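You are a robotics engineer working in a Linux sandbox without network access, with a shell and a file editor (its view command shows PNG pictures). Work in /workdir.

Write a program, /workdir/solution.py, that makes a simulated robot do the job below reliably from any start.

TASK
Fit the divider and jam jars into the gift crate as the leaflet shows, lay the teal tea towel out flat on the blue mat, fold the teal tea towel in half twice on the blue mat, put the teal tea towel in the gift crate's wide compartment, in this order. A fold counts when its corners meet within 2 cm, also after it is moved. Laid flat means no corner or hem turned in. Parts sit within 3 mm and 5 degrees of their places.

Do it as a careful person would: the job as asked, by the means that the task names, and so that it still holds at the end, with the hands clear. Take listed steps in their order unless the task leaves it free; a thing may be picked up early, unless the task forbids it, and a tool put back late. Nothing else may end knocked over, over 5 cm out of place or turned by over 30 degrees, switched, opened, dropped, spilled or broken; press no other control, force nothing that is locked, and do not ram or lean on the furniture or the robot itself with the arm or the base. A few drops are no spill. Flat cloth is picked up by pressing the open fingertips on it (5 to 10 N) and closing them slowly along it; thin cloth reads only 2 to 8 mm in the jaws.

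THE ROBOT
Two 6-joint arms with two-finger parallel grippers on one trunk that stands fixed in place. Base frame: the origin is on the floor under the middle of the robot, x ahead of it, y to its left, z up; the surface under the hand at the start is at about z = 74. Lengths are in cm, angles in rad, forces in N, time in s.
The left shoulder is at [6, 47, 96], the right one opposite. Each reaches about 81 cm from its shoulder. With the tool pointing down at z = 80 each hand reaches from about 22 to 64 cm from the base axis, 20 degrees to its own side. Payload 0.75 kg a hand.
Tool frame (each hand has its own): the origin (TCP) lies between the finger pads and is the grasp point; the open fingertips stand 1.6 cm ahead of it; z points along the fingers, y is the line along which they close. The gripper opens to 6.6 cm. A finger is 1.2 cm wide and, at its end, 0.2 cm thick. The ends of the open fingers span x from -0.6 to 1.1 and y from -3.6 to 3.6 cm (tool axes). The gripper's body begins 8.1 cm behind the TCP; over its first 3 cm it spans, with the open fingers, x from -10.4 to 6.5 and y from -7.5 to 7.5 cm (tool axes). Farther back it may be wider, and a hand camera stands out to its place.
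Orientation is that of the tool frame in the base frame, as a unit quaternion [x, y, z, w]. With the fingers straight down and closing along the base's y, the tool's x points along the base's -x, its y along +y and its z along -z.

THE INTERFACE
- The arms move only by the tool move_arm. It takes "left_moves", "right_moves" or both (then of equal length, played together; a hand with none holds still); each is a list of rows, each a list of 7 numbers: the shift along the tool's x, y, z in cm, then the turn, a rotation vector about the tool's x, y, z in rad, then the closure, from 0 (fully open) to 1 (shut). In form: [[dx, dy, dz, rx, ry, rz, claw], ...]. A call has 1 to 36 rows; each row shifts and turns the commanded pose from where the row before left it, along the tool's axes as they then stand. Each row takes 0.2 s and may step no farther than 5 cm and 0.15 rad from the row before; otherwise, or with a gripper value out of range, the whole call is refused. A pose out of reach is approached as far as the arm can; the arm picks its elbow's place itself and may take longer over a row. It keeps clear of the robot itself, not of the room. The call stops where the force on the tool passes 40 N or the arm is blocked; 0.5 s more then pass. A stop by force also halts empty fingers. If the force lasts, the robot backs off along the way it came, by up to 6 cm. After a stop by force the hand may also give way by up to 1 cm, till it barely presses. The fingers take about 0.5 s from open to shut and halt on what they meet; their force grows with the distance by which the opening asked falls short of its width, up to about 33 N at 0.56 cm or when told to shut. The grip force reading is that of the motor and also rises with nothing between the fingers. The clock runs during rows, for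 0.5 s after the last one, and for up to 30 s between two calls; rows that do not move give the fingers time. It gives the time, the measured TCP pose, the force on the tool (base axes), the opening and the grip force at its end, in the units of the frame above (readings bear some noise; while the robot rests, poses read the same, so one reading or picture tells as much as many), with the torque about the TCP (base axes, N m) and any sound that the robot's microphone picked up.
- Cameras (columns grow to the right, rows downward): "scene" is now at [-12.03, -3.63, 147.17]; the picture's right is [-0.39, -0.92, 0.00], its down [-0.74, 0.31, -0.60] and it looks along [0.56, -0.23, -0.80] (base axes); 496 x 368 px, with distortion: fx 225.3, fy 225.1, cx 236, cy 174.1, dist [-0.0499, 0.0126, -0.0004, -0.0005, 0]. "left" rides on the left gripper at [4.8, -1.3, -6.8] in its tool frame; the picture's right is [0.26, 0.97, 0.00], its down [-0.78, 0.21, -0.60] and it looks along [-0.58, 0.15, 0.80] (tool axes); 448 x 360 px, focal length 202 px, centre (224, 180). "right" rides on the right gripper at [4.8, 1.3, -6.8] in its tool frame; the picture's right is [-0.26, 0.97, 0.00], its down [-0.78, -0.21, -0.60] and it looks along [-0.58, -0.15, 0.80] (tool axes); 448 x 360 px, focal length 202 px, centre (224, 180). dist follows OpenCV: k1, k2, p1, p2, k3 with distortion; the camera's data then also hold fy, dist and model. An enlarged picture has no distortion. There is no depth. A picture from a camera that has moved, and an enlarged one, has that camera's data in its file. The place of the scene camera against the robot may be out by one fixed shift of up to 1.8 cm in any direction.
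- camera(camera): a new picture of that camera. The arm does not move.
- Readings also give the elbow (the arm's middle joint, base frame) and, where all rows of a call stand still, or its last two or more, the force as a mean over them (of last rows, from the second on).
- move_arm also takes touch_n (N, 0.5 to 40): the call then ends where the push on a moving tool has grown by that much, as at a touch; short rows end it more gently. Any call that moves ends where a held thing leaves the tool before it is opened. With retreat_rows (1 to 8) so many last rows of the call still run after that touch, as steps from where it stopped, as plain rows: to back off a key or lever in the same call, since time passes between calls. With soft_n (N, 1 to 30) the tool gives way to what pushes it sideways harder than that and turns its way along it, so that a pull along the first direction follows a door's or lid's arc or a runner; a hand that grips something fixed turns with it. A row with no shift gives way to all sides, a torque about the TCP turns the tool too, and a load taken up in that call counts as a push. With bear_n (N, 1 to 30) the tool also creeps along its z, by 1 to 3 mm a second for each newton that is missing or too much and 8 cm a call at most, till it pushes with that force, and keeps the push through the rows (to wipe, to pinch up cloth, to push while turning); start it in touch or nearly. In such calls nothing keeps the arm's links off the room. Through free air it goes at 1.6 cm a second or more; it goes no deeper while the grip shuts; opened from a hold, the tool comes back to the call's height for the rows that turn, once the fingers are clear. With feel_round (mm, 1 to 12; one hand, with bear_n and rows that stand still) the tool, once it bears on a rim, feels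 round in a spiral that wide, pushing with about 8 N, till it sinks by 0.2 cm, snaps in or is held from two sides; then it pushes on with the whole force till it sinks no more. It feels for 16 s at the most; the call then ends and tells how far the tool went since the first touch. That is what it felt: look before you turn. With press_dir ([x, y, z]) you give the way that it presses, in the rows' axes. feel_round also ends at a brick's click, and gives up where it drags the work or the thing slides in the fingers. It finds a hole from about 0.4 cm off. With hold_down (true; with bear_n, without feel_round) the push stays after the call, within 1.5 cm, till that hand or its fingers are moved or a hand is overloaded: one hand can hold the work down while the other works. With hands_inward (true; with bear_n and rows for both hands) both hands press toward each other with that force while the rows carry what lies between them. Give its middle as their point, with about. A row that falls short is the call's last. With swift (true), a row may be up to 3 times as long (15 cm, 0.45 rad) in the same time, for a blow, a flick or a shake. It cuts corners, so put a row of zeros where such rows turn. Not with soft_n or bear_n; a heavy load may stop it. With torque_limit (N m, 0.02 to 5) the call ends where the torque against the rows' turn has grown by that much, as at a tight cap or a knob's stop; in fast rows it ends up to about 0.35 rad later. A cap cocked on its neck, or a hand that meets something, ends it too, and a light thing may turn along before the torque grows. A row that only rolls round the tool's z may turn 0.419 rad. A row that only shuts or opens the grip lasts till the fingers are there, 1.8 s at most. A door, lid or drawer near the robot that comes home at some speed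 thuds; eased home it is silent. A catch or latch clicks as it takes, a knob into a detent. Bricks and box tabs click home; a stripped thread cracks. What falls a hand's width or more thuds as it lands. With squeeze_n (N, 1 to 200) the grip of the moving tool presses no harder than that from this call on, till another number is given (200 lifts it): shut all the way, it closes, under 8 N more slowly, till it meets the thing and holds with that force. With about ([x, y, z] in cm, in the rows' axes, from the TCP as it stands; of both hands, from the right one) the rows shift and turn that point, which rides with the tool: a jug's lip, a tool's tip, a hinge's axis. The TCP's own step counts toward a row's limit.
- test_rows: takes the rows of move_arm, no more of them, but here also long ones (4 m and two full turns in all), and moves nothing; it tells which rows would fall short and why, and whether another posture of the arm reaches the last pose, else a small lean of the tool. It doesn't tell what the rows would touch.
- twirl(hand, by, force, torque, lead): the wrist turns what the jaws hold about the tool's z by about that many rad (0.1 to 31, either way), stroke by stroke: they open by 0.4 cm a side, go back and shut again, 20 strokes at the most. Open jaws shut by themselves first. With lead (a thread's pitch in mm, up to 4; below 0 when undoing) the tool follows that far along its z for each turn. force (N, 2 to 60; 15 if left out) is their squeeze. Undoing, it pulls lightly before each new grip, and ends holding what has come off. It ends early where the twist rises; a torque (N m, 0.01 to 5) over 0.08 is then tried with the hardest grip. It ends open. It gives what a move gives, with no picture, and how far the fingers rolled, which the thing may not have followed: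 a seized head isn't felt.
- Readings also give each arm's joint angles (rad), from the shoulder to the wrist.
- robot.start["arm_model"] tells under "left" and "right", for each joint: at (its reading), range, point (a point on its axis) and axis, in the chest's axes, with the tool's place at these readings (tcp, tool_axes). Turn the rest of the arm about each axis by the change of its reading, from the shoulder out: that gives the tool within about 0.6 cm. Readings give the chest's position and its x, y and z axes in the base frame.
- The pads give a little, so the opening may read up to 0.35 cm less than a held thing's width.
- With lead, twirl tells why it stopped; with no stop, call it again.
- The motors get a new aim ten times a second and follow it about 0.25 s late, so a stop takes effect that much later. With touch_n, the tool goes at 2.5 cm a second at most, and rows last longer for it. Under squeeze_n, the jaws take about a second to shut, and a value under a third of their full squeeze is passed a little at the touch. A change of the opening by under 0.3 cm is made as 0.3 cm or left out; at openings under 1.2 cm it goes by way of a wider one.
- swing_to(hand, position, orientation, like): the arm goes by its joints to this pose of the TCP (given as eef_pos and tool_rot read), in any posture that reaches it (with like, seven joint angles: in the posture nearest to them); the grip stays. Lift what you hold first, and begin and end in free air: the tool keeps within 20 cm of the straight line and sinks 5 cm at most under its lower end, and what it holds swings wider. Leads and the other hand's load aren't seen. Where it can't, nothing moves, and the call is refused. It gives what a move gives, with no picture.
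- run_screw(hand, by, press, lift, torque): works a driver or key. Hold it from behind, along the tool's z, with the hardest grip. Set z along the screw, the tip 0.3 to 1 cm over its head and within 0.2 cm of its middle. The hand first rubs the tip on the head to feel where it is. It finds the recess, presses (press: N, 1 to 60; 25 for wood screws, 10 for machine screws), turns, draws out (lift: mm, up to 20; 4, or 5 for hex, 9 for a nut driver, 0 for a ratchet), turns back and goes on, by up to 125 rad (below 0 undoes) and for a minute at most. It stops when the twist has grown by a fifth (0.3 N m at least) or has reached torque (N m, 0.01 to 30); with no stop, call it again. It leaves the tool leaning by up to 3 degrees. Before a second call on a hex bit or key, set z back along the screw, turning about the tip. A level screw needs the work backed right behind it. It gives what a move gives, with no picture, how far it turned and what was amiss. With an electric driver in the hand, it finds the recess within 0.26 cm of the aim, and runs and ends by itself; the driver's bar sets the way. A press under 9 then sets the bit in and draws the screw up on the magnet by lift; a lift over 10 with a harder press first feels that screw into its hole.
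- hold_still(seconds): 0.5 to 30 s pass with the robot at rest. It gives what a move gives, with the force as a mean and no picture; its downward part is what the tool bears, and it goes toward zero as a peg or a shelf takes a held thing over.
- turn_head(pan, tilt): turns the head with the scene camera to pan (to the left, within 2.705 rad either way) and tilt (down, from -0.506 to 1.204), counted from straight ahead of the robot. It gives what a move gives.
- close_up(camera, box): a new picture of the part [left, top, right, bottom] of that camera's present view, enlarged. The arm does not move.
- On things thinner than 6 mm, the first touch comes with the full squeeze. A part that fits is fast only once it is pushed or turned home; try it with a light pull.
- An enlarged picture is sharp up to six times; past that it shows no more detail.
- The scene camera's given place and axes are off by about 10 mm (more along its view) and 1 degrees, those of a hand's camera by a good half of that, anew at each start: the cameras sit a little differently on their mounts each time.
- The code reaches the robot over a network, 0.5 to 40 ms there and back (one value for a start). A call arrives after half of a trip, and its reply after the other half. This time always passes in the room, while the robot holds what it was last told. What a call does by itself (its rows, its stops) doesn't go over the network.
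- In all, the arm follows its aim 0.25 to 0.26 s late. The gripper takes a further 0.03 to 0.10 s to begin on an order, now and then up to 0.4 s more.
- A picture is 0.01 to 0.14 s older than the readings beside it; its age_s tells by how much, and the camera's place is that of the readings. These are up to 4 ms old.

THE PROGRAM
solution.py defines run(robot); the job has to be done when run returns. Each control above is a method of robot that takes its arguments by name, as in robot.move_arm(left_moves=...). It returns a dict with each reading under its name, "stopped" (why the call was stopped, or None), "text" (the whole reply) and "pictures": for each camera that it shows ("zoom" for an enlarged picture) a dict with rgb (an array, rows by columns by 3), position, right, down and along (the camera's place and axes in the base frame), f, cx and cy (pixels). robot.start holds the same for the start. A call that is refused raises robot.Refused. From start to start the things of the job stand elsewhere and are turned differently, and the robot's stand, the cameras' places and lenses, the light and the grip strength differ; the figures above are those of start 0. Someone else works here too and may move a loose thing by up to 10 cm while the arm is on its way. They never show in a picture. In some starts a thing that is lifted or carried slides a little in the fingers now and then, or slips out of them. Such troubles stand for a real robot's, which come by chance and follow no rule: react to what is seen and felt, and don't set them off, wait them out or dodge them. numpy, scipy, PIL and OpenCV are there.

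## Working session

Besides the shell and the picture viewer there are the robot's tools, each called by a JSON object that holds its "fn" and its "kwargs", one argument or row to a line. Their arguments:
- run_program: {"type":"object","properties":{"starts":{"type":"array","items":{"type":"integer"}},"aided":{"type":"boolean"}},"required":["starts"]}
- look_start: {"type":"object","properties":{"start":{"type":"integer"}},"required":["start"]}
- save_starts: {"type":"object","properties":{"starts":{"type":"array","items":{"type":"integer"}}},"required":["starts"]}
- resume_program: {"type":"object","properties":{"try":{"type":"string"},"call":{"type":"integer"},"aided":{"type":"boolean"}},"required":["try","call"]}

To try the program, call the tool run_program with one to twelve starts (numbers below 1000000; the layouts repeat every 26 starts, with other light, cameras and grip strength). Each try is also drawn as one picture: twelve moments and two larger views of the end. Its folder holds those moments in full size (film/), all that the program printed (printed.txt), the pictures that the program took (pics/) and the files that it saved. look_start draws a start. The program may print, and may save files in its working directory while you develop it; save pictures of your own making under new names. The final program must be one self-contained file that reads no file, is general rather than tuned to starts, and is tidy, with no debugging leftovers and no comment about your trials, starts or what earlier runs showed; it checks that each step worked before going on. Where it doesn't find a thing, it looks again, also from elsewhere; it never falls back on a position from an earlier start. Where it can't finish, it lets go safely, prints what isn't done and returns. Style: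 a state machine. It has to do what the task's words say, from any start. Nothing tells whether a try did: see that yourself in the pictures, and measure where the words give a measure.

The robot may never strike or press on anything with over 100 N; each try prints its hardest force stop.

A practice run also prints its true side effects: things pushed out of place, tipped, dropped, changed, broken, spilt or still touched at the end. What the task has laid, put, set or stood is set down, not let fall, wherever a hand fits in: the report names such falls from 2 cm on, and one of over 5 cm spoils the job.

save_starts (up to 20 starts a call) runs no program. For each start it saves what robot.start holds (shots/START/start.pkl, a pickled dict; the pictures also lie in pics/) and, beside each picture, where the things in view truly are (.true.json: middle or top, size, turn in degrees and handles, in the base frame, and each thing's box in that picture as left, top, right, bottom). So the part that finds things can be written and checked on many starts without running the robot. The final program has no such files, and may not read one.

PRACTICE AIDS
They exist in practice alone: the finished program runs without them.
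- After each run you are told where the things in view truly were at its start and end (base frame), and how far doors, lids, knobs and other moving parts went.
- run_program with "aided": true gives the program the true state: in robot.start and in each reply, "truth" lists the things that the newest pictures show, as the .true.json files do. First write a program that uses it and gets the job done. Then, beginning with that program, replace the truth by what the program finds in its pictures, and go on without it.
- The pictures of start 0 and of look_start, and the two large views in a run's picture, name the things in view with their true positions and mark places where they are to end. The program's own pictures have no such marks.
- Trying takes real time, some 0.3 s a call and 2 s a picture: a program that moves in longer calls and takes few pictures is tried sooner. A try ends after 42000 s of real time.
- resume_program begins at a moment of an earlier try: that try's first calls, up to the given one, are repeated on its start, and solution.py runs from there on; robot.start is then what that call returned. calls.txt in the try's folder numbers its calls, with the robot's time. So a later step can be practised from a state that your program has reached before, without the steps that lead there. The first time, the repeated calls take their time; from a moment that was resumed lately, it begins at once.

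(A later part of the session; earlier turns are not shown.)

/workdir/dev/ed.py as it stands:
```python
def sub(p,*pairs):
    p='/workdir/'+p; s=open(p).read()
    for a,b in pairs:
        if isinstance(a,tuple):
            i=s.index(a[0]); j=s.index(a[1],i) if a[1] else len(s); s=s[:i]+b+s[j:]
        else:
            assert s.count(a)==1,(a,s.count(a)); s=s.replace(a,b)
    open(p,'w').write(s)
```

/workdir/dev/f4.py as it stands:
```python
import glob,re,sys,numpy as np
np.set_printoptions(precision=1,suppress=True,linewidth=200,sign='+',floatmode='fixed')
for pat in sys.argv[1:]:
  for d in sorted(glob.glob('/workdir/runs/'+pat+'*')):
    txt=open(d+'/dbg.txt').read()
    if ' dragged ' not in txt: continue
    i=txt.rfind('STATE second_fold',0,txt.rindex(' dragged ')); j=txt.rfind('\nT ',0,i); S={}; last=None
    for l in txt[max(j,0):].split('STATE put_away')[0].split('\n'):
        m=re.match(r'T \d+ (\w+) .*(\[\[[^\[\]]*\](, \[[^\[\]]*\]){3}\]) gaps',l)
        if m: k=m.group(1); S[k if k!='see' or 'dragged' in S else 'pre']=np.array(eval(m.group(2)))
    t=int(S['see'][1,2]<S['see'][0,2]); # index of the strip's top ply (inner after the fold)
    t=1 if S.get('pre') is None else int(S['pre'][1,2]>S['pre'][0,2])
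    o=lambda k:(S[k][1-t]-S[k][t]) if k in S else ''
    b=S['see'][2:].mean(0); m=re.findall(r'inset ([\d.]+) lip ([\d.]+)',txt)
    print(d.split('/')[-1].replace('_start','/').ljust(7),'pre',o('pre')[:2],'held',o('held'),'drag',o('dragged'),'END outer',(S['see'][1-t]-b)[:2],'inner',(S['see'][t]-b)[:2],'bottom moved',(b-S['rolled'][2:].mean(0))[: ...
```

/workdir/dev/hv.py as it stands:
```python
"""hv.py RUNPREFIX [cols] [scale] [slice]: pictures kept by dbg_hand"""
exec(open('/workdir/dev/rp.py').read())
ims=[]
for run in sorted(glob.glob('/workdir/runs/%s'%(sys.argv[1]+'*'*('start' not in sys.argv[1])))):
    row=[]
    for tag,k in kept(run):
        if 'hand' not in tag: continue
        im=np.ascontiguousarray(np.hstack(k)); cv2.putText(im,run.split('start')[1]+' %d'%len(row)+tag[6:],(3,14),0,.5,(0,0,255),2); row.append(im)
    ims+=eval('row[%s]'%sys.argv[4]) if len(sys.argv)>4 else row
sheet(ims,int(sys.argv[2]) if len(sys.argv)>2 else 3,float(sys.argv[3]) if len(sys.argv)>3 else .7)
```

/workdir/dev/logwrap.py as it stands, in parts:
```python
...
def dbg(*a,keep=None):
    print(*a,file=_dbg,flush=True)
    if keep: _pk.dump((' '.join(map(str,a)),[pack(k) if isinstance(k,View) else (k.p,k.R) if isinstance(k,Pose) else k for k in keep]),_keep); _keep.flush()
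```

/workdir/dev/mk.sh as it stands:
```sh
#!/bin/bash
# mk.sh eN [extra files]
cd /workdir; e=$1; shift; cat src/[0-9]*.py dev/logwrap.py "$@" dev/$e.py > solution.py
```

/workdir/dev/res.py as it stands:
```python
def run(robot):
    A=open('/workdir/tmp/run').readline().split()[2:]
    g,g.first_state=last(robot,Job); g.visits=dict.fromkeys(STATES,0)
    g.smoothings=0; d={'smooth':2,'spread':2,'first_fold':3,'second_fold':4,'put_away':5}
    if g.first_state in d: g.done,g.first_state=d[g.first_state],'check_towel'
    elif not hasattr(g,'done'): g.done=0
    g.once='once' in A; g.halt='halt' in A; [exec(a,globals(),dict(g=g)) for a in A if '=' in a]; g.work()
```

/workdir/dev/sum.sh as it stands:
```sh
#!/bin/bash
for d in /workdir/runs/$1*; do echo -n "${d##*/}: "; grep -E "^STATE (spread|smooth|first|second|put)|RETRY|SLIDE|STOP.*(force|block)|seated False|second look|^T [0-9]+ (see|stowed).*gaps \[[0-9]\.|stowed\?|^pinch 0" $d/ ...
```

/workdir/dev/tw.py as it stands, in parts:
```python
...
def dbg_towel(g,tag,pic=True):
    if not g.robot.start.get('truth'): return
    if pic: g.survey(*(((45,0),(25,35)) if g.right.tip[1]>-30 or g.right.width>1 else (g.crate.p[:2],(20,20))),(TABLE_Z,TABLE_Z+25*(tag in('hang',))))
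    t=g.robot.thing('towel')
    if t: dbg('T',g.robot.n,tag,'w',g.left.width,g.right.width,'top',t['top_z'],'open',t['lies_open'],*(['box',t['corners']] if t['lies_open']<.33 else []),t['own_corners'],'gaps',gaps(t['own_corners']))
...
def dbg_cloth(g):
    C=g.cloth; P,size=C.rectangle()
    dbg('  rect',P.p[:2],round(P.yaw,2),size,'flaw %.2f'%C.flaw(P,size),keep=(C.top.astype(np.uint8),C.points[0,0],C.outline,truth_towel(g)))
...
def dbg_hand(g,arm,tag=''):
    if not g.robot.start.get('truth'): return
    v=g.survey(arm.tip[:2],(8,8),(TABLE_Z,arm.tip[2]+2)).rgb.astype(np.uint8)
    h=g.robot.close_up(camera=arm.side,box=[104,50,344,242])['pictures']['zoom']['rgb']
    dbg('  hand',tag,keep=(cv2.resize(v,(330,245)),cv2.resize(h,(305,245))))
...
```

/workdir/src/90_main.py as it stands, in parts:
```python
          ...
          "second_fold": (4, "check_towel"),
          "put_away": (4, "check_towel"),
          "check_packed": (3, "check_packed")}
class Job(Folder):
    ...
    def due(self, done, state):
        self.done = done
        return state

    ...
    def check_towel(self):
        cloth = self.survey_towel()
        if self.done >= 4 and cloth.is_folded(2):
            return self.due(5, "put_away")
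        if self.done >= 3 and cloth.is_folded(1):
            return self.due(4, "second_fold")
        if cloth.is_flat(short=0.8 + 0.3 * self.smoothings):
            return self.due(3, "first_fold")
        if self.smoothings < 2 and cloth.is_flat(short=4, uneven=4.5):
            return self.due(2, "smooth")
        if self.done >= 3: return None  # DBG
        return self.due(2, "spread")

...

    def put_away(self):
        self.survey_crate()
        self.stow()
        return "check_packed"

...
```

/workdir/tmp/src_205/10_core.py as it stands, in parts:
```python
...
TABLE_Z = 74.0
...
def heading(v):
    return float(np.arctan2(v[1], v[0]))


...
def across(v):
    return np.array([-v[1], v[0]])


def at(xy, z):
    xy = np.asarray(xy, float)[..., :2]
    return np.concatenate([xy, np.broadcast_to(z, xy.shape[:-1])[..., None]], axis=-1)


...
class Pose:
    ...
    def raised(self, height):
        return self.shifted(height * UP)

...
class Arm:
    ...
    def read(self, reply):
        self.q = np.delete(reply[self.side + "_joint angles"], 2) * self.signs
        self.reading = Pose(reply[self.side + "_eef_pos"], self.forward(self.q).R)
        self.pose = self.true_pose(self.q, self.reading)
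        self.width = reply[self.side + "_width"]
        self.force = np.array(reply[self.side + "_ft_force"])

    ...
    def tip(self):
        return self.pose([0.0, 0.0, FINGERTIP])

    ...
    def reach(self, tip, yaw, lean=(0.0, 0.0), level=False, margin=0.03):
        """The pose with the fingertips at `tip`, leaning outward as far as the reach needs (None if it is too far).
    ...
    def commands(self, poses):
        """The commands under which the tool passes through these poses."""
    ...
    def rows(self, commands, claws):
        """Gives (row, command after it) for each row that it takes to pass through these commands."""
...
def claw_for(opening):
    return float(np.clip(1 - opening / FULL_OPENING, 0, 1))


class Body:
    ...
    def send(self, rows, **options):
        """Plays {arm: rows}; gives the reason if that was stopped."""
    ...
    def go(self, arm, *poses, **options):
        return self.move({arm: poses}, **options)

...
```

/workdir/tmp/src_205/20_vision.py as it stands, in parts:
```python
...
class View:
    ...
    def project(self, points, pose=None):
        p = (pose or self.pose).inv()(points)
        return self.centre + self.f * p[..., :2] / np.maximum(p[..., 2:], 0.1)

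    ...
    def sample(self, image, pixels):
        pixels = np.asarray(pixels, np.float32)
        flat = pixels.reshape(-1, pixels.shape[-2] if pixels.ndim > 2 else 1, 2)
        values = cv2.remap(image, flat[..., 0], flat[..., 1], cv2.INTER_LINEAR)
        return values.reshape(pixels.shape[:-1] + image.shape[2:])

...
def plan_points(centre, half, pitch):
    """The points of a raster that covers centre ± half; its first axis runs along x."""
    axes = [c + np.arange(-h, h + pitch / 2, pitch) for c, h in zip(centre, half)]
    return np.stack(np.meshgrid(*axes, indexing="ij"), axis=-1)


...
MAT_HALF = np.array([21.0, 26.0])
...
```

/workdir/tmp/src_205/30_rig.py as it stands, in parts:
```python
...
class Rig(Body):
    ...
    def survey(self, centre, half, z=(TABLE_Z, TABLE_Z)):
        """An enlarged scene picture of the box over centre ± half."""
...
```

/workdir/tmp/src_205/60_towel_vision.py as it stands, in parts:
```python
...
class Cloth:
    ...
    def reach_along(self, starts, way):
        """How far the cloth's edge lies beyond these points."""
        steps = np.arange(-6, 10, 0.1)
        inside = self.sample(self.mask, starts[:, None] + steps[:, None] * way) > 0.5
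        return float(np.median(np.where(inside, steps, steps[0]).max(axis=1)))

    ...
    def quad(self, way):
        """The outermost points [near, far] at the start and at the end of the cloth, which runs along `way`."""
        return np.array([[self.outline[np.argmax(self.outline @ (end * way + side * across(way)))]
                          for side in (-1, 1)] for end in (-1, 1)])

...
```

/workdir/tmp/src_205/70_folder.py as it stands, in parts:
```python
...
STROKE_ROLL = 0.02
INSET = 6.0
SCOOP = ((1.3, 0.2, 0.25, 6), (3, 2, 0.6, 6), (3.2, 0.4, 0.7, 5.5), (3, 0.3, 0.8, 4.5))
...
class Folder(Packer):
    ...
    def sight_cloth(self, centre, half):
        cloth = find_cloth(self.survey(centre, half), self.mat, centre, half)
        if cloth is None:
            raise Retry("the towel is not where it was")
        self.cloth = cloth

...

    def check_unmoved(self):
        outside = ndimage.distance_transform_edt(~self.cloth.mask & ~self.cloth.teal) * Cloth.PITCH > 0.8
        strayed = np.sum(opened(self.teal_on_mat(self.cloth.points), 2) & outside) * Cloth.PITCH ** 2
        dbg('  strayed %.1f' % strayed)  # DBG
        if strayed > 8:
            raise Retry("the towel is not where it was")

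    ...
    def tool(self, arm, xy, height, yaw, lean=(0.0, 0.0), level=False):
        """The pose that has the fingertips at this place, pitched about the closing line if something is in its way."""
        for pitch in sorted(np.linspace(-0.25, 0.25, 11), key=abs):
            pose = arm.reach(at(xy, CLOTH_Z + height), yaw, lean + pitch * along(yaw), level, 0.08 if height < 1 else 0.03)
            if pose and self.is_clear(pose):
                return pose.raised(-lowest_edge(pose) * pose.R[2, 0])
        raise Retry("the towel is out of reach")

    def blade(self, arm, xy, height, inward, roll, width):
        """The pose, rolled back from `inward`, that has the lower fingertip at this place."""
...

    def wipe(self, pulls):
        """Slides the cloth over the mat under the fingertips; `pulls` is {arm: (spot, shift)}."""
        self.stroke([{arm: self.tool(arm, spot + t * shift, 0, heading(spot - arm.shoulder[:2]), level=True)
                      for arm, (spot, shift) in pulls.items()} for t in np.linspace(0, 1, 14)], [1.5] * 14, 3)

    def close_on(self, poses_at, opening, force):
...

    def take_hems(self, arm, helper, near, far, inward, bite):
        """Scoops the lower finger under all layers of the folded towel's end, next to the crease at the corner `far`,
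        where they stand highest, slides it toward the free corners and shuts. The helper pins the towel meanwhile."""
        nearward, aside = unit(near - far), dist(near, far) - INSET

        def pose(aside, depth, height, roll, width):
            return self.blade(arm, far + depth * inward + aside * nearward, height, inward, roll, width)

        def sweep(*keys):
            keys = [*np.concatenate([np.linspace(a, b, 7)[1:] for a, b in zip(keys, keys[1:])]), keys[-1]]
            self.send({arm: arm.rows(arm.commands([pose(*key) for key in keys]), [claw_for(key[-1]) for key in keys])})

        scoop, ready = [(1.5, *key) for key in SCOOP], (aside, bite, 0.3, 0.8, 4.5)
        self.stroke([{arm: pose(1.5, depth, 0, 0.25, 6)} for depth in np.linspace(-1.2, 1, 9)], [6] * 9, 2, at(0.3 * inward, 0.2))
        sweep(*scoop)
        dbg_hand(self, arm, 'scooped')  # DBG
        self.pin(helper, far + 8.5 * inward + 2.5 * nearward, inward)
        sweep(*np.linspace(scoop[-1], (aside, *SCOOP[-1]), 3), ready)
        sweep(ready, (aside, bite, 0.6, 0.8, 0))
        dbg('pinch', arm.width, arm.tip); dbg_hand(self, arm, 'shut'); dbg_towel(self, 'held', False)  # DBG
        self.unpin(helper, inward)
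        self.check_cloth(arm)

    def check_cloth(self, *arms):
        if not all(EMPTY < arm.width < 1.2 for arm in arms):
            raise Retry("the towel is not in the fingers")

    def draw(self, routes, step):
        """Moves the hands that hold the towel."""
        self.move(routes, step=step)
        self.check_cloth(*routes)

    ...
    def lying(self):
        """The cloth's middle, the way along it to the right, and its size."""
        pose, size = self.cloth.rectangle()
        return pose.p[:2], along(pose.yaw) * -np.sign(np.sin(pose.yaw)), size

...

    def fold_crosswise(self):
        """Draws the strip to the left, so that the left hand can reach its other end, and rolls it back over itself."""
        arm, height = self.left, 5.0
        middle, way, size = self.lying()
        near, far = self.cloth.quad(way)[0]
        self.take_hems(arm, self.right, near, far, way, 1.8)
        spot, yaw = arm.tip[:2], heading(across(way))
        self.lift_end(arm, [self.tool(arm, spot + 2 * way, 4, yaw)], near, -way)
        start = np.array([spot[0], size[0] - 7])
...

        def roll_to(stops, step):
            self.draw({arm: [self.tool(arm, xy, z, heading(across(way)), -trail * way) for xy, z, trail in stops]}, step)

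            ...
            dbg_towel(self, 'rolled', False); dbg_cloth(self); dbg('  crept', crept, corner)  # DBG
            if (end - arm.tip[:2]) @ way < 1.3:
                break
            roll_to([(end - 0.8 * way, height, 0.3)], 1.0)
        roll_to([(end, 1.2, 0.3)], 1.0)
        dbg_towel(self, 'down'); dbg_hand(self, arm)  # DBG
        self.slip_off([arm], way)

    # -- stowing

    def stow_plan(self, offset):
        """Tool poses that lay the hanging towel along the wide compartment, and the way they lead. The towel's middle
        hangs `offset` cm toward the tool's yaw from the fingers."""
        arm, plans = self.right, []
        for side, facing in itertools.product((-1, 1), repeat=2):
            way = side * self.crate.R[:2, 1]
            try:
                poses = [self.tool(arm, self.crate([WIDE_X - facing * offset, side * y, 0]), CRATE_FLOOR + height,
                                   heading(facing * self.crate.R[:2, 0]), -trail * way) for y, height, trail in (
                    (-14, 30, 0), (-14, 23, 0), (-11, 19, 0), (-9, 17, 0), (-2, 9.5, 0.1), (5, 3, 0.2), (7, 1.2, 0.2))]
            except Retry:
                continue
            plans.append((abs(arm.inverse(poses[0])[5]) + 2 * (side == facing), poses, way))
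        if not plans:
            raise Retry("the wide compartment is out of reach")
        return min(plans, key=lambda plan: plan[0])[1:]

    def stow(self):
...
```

View /workdir/tmp/m.png

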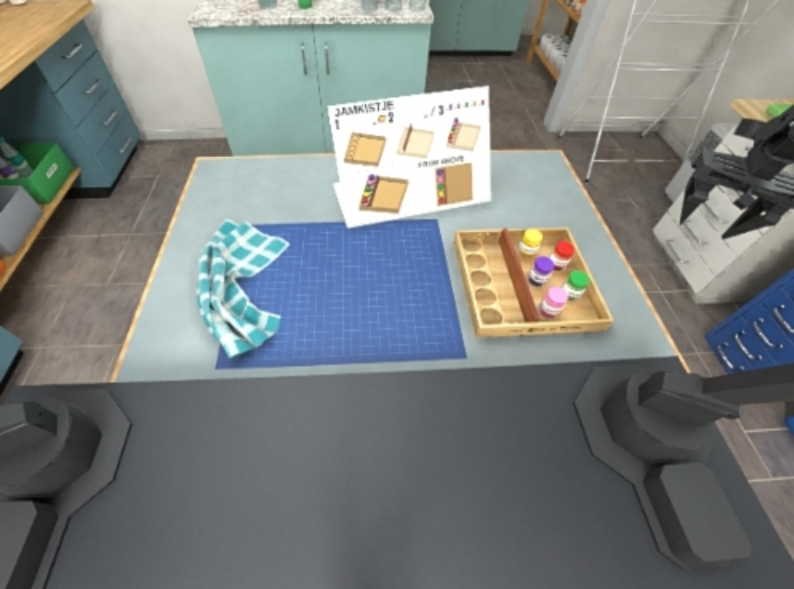

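```bash
cd /workdir && python3 - <<'E'
exec(open('/workdir/dev/ed.py').read())
sub('src/70_folder.py',
("""                      for arm, (spot, shift) in pulls.items()} for t in np.linspace(0, 1, 14)], [1.5] * 14, 3)
""","""                      for arm, (spot, shift) in pulls.items()} for t in np.linspace(0, 1, count)], [1.5] * count, 3)
"""),
("def wipe(self, pulls):","def wipe(self, pulls, count=14):"),
("""    def check_unmoved(self):""",'''    def table_edge(self, x):
        """The y at which the table ends to the left of the mat: there the picture falls off to the darker floor."""
        centre, half = (x, self.mat[1] + MAT_HALF[1] + 20), (8, 14)
        view, points = self.survey(centre, half), plan_points(centre, half, 0.1)
        red = np.median(view.sample(view.rgb[..., 0], view.project(at(points, TABLE_Z))), axis=0)
        return points[0, ndimage.gaussian_filter1d(red, 2, order=1).argmin(), 1]

    def check_unmoved(self):'''),
(("    def fold_crosswise(self):","        def roll_to(stops, step):"),
'''    def take_overhang(self):
        """Slides the strip's left end over the table's edge and takes it by its faces."""
        P = lambda k, v: getattr(self, k, v)  # DBG
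        arm, inward = self.left, np.array([0.0, -1.0])
        middle, way, size = self.lying()
        end = self.cloth.quad(way)[0].mean(axis=0)
        edge = self.table_edge(end[0])
        shift = np.array([0, edge + P('over', OVERHANG) - end[1]])
        self.wipe({arm: (end + (P('over', OVERHANG) + 1.5) * way, shift)}, 27)
        roll = P('roll', 1.2)
        self.go(arm, arm.pose.raised(6), self.blade(arm, (end[0], edge + 8), 5, inward, roll, 4), opening=4)
        self.sight_cloth(middle + shift, size[::-1] / 2 + 6)
        dbg_towel(self, 'over', False); dbg_cloth(self); dbg('  edge', edge, self.mat, self.cloth.quad(self.lying()[1]).ravel())  # DBG
        way = self.lying()[1]
        (near, _), (corner, _) = self.cloth.quad(way)
        spot = np.array([near[0] + P('inset', INSET), edge + P('gap', 1.0)])
        self.go(arm, *(self.blade(arm, spot - out * inward, height, inward, roll, 4) for out, height in ((6, 2), (4, -2.5), (0, -2.5))), step=1.0)
        dbg_hand(self, arm, 'scooped')  # DBG
        self.shut_under(arm, lambda height, width: self.blade(arm, spot, height, inward, roll, width), (-2.5, 4), (-0.3, 3), (0, 0))
        dbg('pinch', arm.width, arm.tip); dbg_hand(self, arm, 'shut'); dbg_towel(self, 'held', False)  # DBG
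        self.check_cloth(arm)
        return corner, size[0] - (corner - arm.tip[:2]) @ way

    def shut_under(self, arm, pose, *keys):
        keys = [*np.concatenate([np.linspace(a, b, 7)[1:] for a, b in zip(keys, keys[1:])]), keys[-1]]
        self.send({arm: arm.rows(arm.commands([pose(*key) for key in keys]), [claw_for(key[-1]) for key in keys])})

    def fold_crosswise(self):
        """Rolls the strip's left end over onto its right one."""
        P = lambda k, v: getattr(self, k, v)  # DBG
        arm, height = self.left, P('height', 5.0)
        corner, bite = self.take_overhang()
        start, way = arm.tip[:2], self.lying()[1]
        inset = (start - corner) @ across(way)
        self.draw({arm: [self.blade(arm, start, 1, way, 0.8, 0), self.tool(arm, start + 0.5 * way, 2, heading(across(way)))]}, 1.5)
        dbg_hand(self, arm); dbg_towel(self, 'dragged', False); dbg('  inset %.1f lip %.1f' % (inset, bite), way)  # DBG
        end = corner + (inset - 0.3) * across(way) - (bite + P('back', 1.7)) * way

'''),
("INSET = 6.0","INSET, OVERHANG = 6.0, 3.3"))
E
bash dev/mk.sh res dev/tw.py; echo "189_start1 247 once g.until='put_away'" > tmp/run
```

```text
(no output)
```

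{"fn": "resume_program", "kwargs": {
  "try": "189_start1",
  "call": 247,
  "aided": true
}}

```text
start 1: the program ran to its end; ended at 410 s after 35 calls; force stops 0; side effects: none; picture: runs/209_start1/film.png
truly, at the start (base frame, cm): crate divider middle [37.8, -46.5, 77.0], turned -14.0 degrees; strawberry jam jar middle [50.3, -44.9, 78.0], turned -14.0 degrees; quince jam jar middle [45.0, -39.2, 78.0], turned -14.0 degrees; gooseberry jam jar middle [48.2, -53.7, 78.0], turned -14.0 degrees; rhubarb jam jar middle [40.8, -56.3, 78.0], turned -14.0 degrees; blackberry jam jar middle [42.9, -47.8, 78.0], turned -14.0 degrees; teal tea towel middle [44.0, 20.8, 75.5], its own corners [[54.7, 6.0, 74.1], [65.0, 19.7, 74.1], [24.6, 19.6, 74.1], [32.3, 9.9, 74.1]], 37% lying open; blue mat top [45.0, -7.0, 74.0], turned -90.0 degrees; gift crate's wide compartment top [43.7, -47.9, 74.6], turned -14.0 degrees; gift crate middle [40.2, -47.1, 76.1], turned -14.0 degrees
truly, at the end (base frame, cm): crate divider middle [32.7, -45.4, 77.0], turned -13.0 degrees; strawberry jam jar middle [26.8, -54.8, 78.0], turned -14.0 degrees; quince jam jar middle [27.9, -49.5, 78.0], turned -14.0 degrees; gooseberry jam jar middle [29.0, -44.6, 78.0], turned -13.0 degrees; rhubarb jam jar middle [30.3, -39.3, 78.0], turned -14.0 degrees; blackberry jam jar middle [31.7, -34.1, 78.0], turned -14.0 degrees; teal tea towel middle [38.7, 8.8, 74.4], its own corners [[31.4, -1.4, 74.8], [31.6, -1.7, 74.7], [31.1, -2.3, 74.3], [30.9, -2.6, 74.1]], 26% lying open; blue mat top [45.0, -7.0, 74.0], turned -90.0 degrees; gift crate's wide compartment top [43.5, -47.9, 74.6], turned -13.0 degrees; gift crate middle [40.0, -47.1, 76.1], turned -13.0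 degrees
```

```bash
cd /workdir && grep -v "hand\|SNAP\|view" runs/209*/dbg.txt | cut -c1-250; python3 dev/f4.py 209; python3 dev/hv.py 209 2 0.9
```

```text
FROM 189_start1 247
STATE check_towel 0
T 3 see w 2.53 2.55 top 75.6 open 0.5 [[30.3, 18.3, 74.1], [30.1, 18.1, 74.2], [30.2, -27.2, 74.3], [30.0, -27.5, 74.1]] gaps [0.3, 0.4]
  rect [38.21 -4.46] 1.57 [45.76 17.42] flaw 0.41
  edges [16.9 17.2] [45.8 45.6] 0.4
STATE second_fold 3
  strayed 0.0
pinch left 1.46 [ 0.39 -0.97  0.19] lean 0.00
T 13 over w 4.03 2.55 top 75.6 open 0.51 [[30.5, 41.5, 72.7], [30.5, 41.4, 73.1], [31.3, -3.3, 74.3], [31.1, -3.6, 74.1]] gaps [0.4, 0.4]
  rect [38.79 19.25] 1.6 [45.18 17.15] flaw 1.02
  edge 39.93156697803011 [44.77 -6.87] [30.77 42.26 46.19 41.79 31.04 -3.34 47.86 -3.17]
pinch 0.25 [36.8  40.86 74.26]
T 19 held w 0.25 2.55 top 75.6 open 0.51 [[30.6, 42.1, 73.6], [30.5, 41.9, 73.8], [31.3, -3.3, 74.3], [31.1, -3.6, 74.1]] gaps [0.3, 0.4]
T 22 dragged w 0.23 2.55 top 77.4 open 0.49 [[30.5, 41.5, 76.9], [30.4, 41.4, 76.8], [31.2, -2.6, 74.3], [31.0, -2.9, 74.1]] gaps [0.2, 0.4]
  inset 7.2 lip 1.8 [ 0.03 -1.  ]
T 24 rolled w 0.24 2.55 top 80.9 open 0.27 box [[47.1, 19.7, 74.2], [30.1, 19.5, 74.1], [31.0, -2.9, 74.1], [47.8, -2.6, 74.1]] [[31.4, 1.0, 79.2], [31.3, 0.9, 79.0], [31.2, -2.6, 74.3], [31.0, -2.9, 74.1]] gaps [0.2, 0.4, 6.4, 5.9, 6.1, 6.2]
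  rect [39.33  4.15] -0.0 [17.41 13.58] flaw 4.64
  crept [-0.02  0.5 ] [31.03 -2.84]
T 26 rolled w 0.24 2.55 top 80.6 open 0.27 box [[47.1, 19.7, 74.1], [30.1, 19.5, 74.1], [31.0, -2.9, 74.1], [47.8, -2.6, 74.1]] [[31.5, 0.0, 78.9], [31.4, 0.0, 78.7], [31.2, -2.6, 74.3], [31.0, -2.9, 74.1]] gaps [0.2, 0.4, 5.6, 5.1, 5.3, 5.5]
  rect [39.21  4.46] 0.02 [17.24 13.97] flaw 5.04
  crept [-0.   0.1] [31.02 -2.74]
T 28 down w 0.24 2.55 top 77.0 open 0.27 box [[47.1, 19.8, 74.1], [30.1, 19.5, 74.1], [31.0, -2.8, 74.1], [47.8, -2.6, 74.1]] [[32.2, -1.4, 76.0], [32.2, -1.5, 75.8], [31.2, -2.5, 74.3], [31.0, -2.8, 74.1]] gaps [0.2, 0.4, 2.6, 2.1, 2.3, 2.5]
STATE check_towel 32
T 35 see w 2.48 2.55 top 75.9 open 0.26 box [[47.1, 19.8, 74.1], [30.1, 19.6, 74.1], [30.9, -2.6, 74.1], [47.6, -2.5, 74.1]] [[31.4, -1.4, 74.8], [31.6, -1.7, 74.7], [31.1, -2.3, 74.3], [30.9, -2.6, 74.1]] gaps [0.4, 0.4, 1.5, 0.9, 1.1, 1.3]
  rect [38.88  8.83] 1.58 [22.32 17.08] flaw 0.77
  edges [16.4 17. ] [22.2 22. ] 0.8
STATE put_away 35
209/1   pre [+0.2 +0.2] held [+0.1 +0.2 -0.2] drag [+0.1 +0.1 +0.1] END outer [+0.4 +1.1] inner [+0.6 +0.8] bottom moved [-0.1 +0.3] ('7.2', '1.8')
```

View /workdir/tmp/m.png

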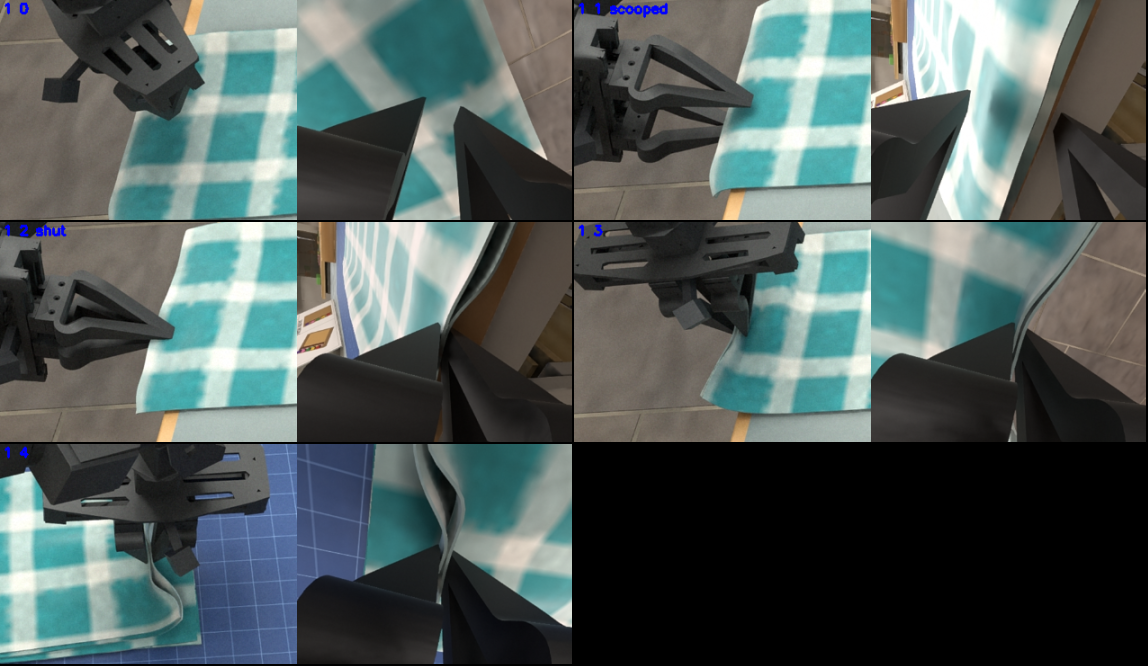

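```bash
cd /workdir && python3 - <<'E'
exec(open('/workdir/dev/ed.py').read())
sub('src/70_folder.py',
(("    def take_overhang(self):","        def roll_to(stops, step):"),
'''    def overhang(self, edge):
        """Slides the strip to the left till its end juts over the table's edge; the hand ends beyond that."""
        middle, way, size = self.lying()
        arm, end = self.left, self.cloth.quad(way)[0].mean(axis=0)
        shift = np.array([0, edge + OVERHANG + WIPE_LAG - end[1]])
        self.wipe({arm: (end + (OVERHANG + 2.5) * way, shift)}, 27)
        self.go(arm, arm.pose.raised(6), self.blade(arm, (end[0], edge + 8), 5, RIGHTWARD, 1.2, 4), opening=4)
        self.sight_cloth(middle + shift, size[::-1] / 2 + 6)
        dbg_towel(self, 'over', False); dbg_cloth(self); dbg('  edge', round(edge, 2), self.mat, self.cloth.quad(self.lying()[1]).ravel())  # DBG

    def take_overhang(self, edge):
        """Takes the jutting end by its faces, the lower finger rising under it."""
        arm, x = self.left, self.cloth.quad(self.lying()[1])[0, 0, 0] + INSET

        def pose(out, height, width):
            return self.blade(arm, (x, edge + out), height, RIGHTWARD, 1.2, width)

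        self.go(arm, pose(7, 2, 4), pose(5, -2.5, 4), pose(0.7, -2.5, 4), step=1.0)
        self.glide(arm, pose, (0.7, -2.5, 4), (0.9, -0.3, 3), (0.9, 0, 0))
        dbg('pinch', arm.width, arm.tip); dbg_hand(self, arm, 'shut'); dbg_towel(self, 'held', False)  # DBG
        self.check_cloth(arm)

    def fold_crosswise(self):
        """Rolls the strip's left end over onto its right one."""
        arm, height, (middle, _, size) = self.left, 5.0, self.lying()
        edge = self.table_edge(middle[0])
        self.overhang(edge)
        self.take_overhang(edge)
        start, way = arm.tip[:2], self.lying()[1]
        corner = self.cloth.quad(way)[1, 0]
        inset = self.cloth.reach_along(start + np.outer(np.arange(3, 7, 0.5), way), -across(way))
        bite = size[0] - (corner - start) @ way
        end = corner + inset * across(way) - (bite + 0.9) * way
        self.draw({arm: [self.blade(arm, start, 1, way, 0.8, 0), self.tool(arm, start + way, 2, heading(across(way)))]}, 1.5)
        dbg_hand(self, arm); dbg_towel(self, 'dragged', False); dbg('  inset %.1f lip %.1f' % (inset, bite), way)  # DBG

'''),
("INSET, OVERHANG = 6.0, 3.3","INSET, OVERHANG, WIPE_LAG = 6.0, 2.4, 1.0\nRIGHTWARD = np.array([0.0, -1.0])"),
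(("        def sweep(*keys):","        scoop, ready ="),""),
("        sweep(*scoop)\n","        self.glide(arm, pose, *scoop)\n"),
("        sweep(*np.linspace(scoop","        self.glide(arm, pose, *np.linspace(scoop"),
("        sweep(ready, (","        self.glide(arm, pose, ready, ("),
("    def take_hems(",'''    def glide(self, arm, pose, *keys):
        """Takes the hand evenly through pose(*key) for these keys, whose last number is the fingers' opening."""
        keys = [*np.concatenate([np.linspace(a, b, 7)[1:] for a, b in zip(keys, keys[1:])]), keys[-1]]
        self.send({arm: arm.rows(arm.commands([pose(*key) for key in keys]), [claw_for(key[-1]) for key in keys])})

    def take_hems('''),
("    # -- stowing\n",'''    # -- stowing

    def too_far_left(self):
        """By how much the folded towel juts over the mat's left edge or lies beyond the right hand's reach."""
        y = self.cloth.outline[:, 1]
        return max(y.max() - self.mat[1] - MAT_HALF[1], y.min() + 2)

    def slide_right(self):
        way = self.lying()[1]
        spot = self.cloth.quad(way)[1].mean(axis=0) - 4.5 * way
        self.wipe({self.left: (spot, (self.too_far_left() + 1.5 + WIPE_LAG) * RIGHTWARD)}, 20)
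'''))
sub('src/90_main.py',
('''            return self.due(5, "put_away")''','''            return self.due(5, "slide_back" if self.too_far_left() > 0 else "put_away")'''),
('''          "put_away": (4''','''          "slide_back": (4, "check_towel"),\n          "put_away": (4'''),
('''    def put_away(self):''','''    def slide_back(self):
        self.slide_right()
        return "check_towel"

    def put_away(self):'''))
sub('dev/res.py',("'put_away':5}","'put_away':5,'slide_back':5}"))
sub('dev/sum.sh',("second|put)","second|slide|put)"))
E
bash dev/mk.sh full dev/tw.py
```

```text
(no output)
```

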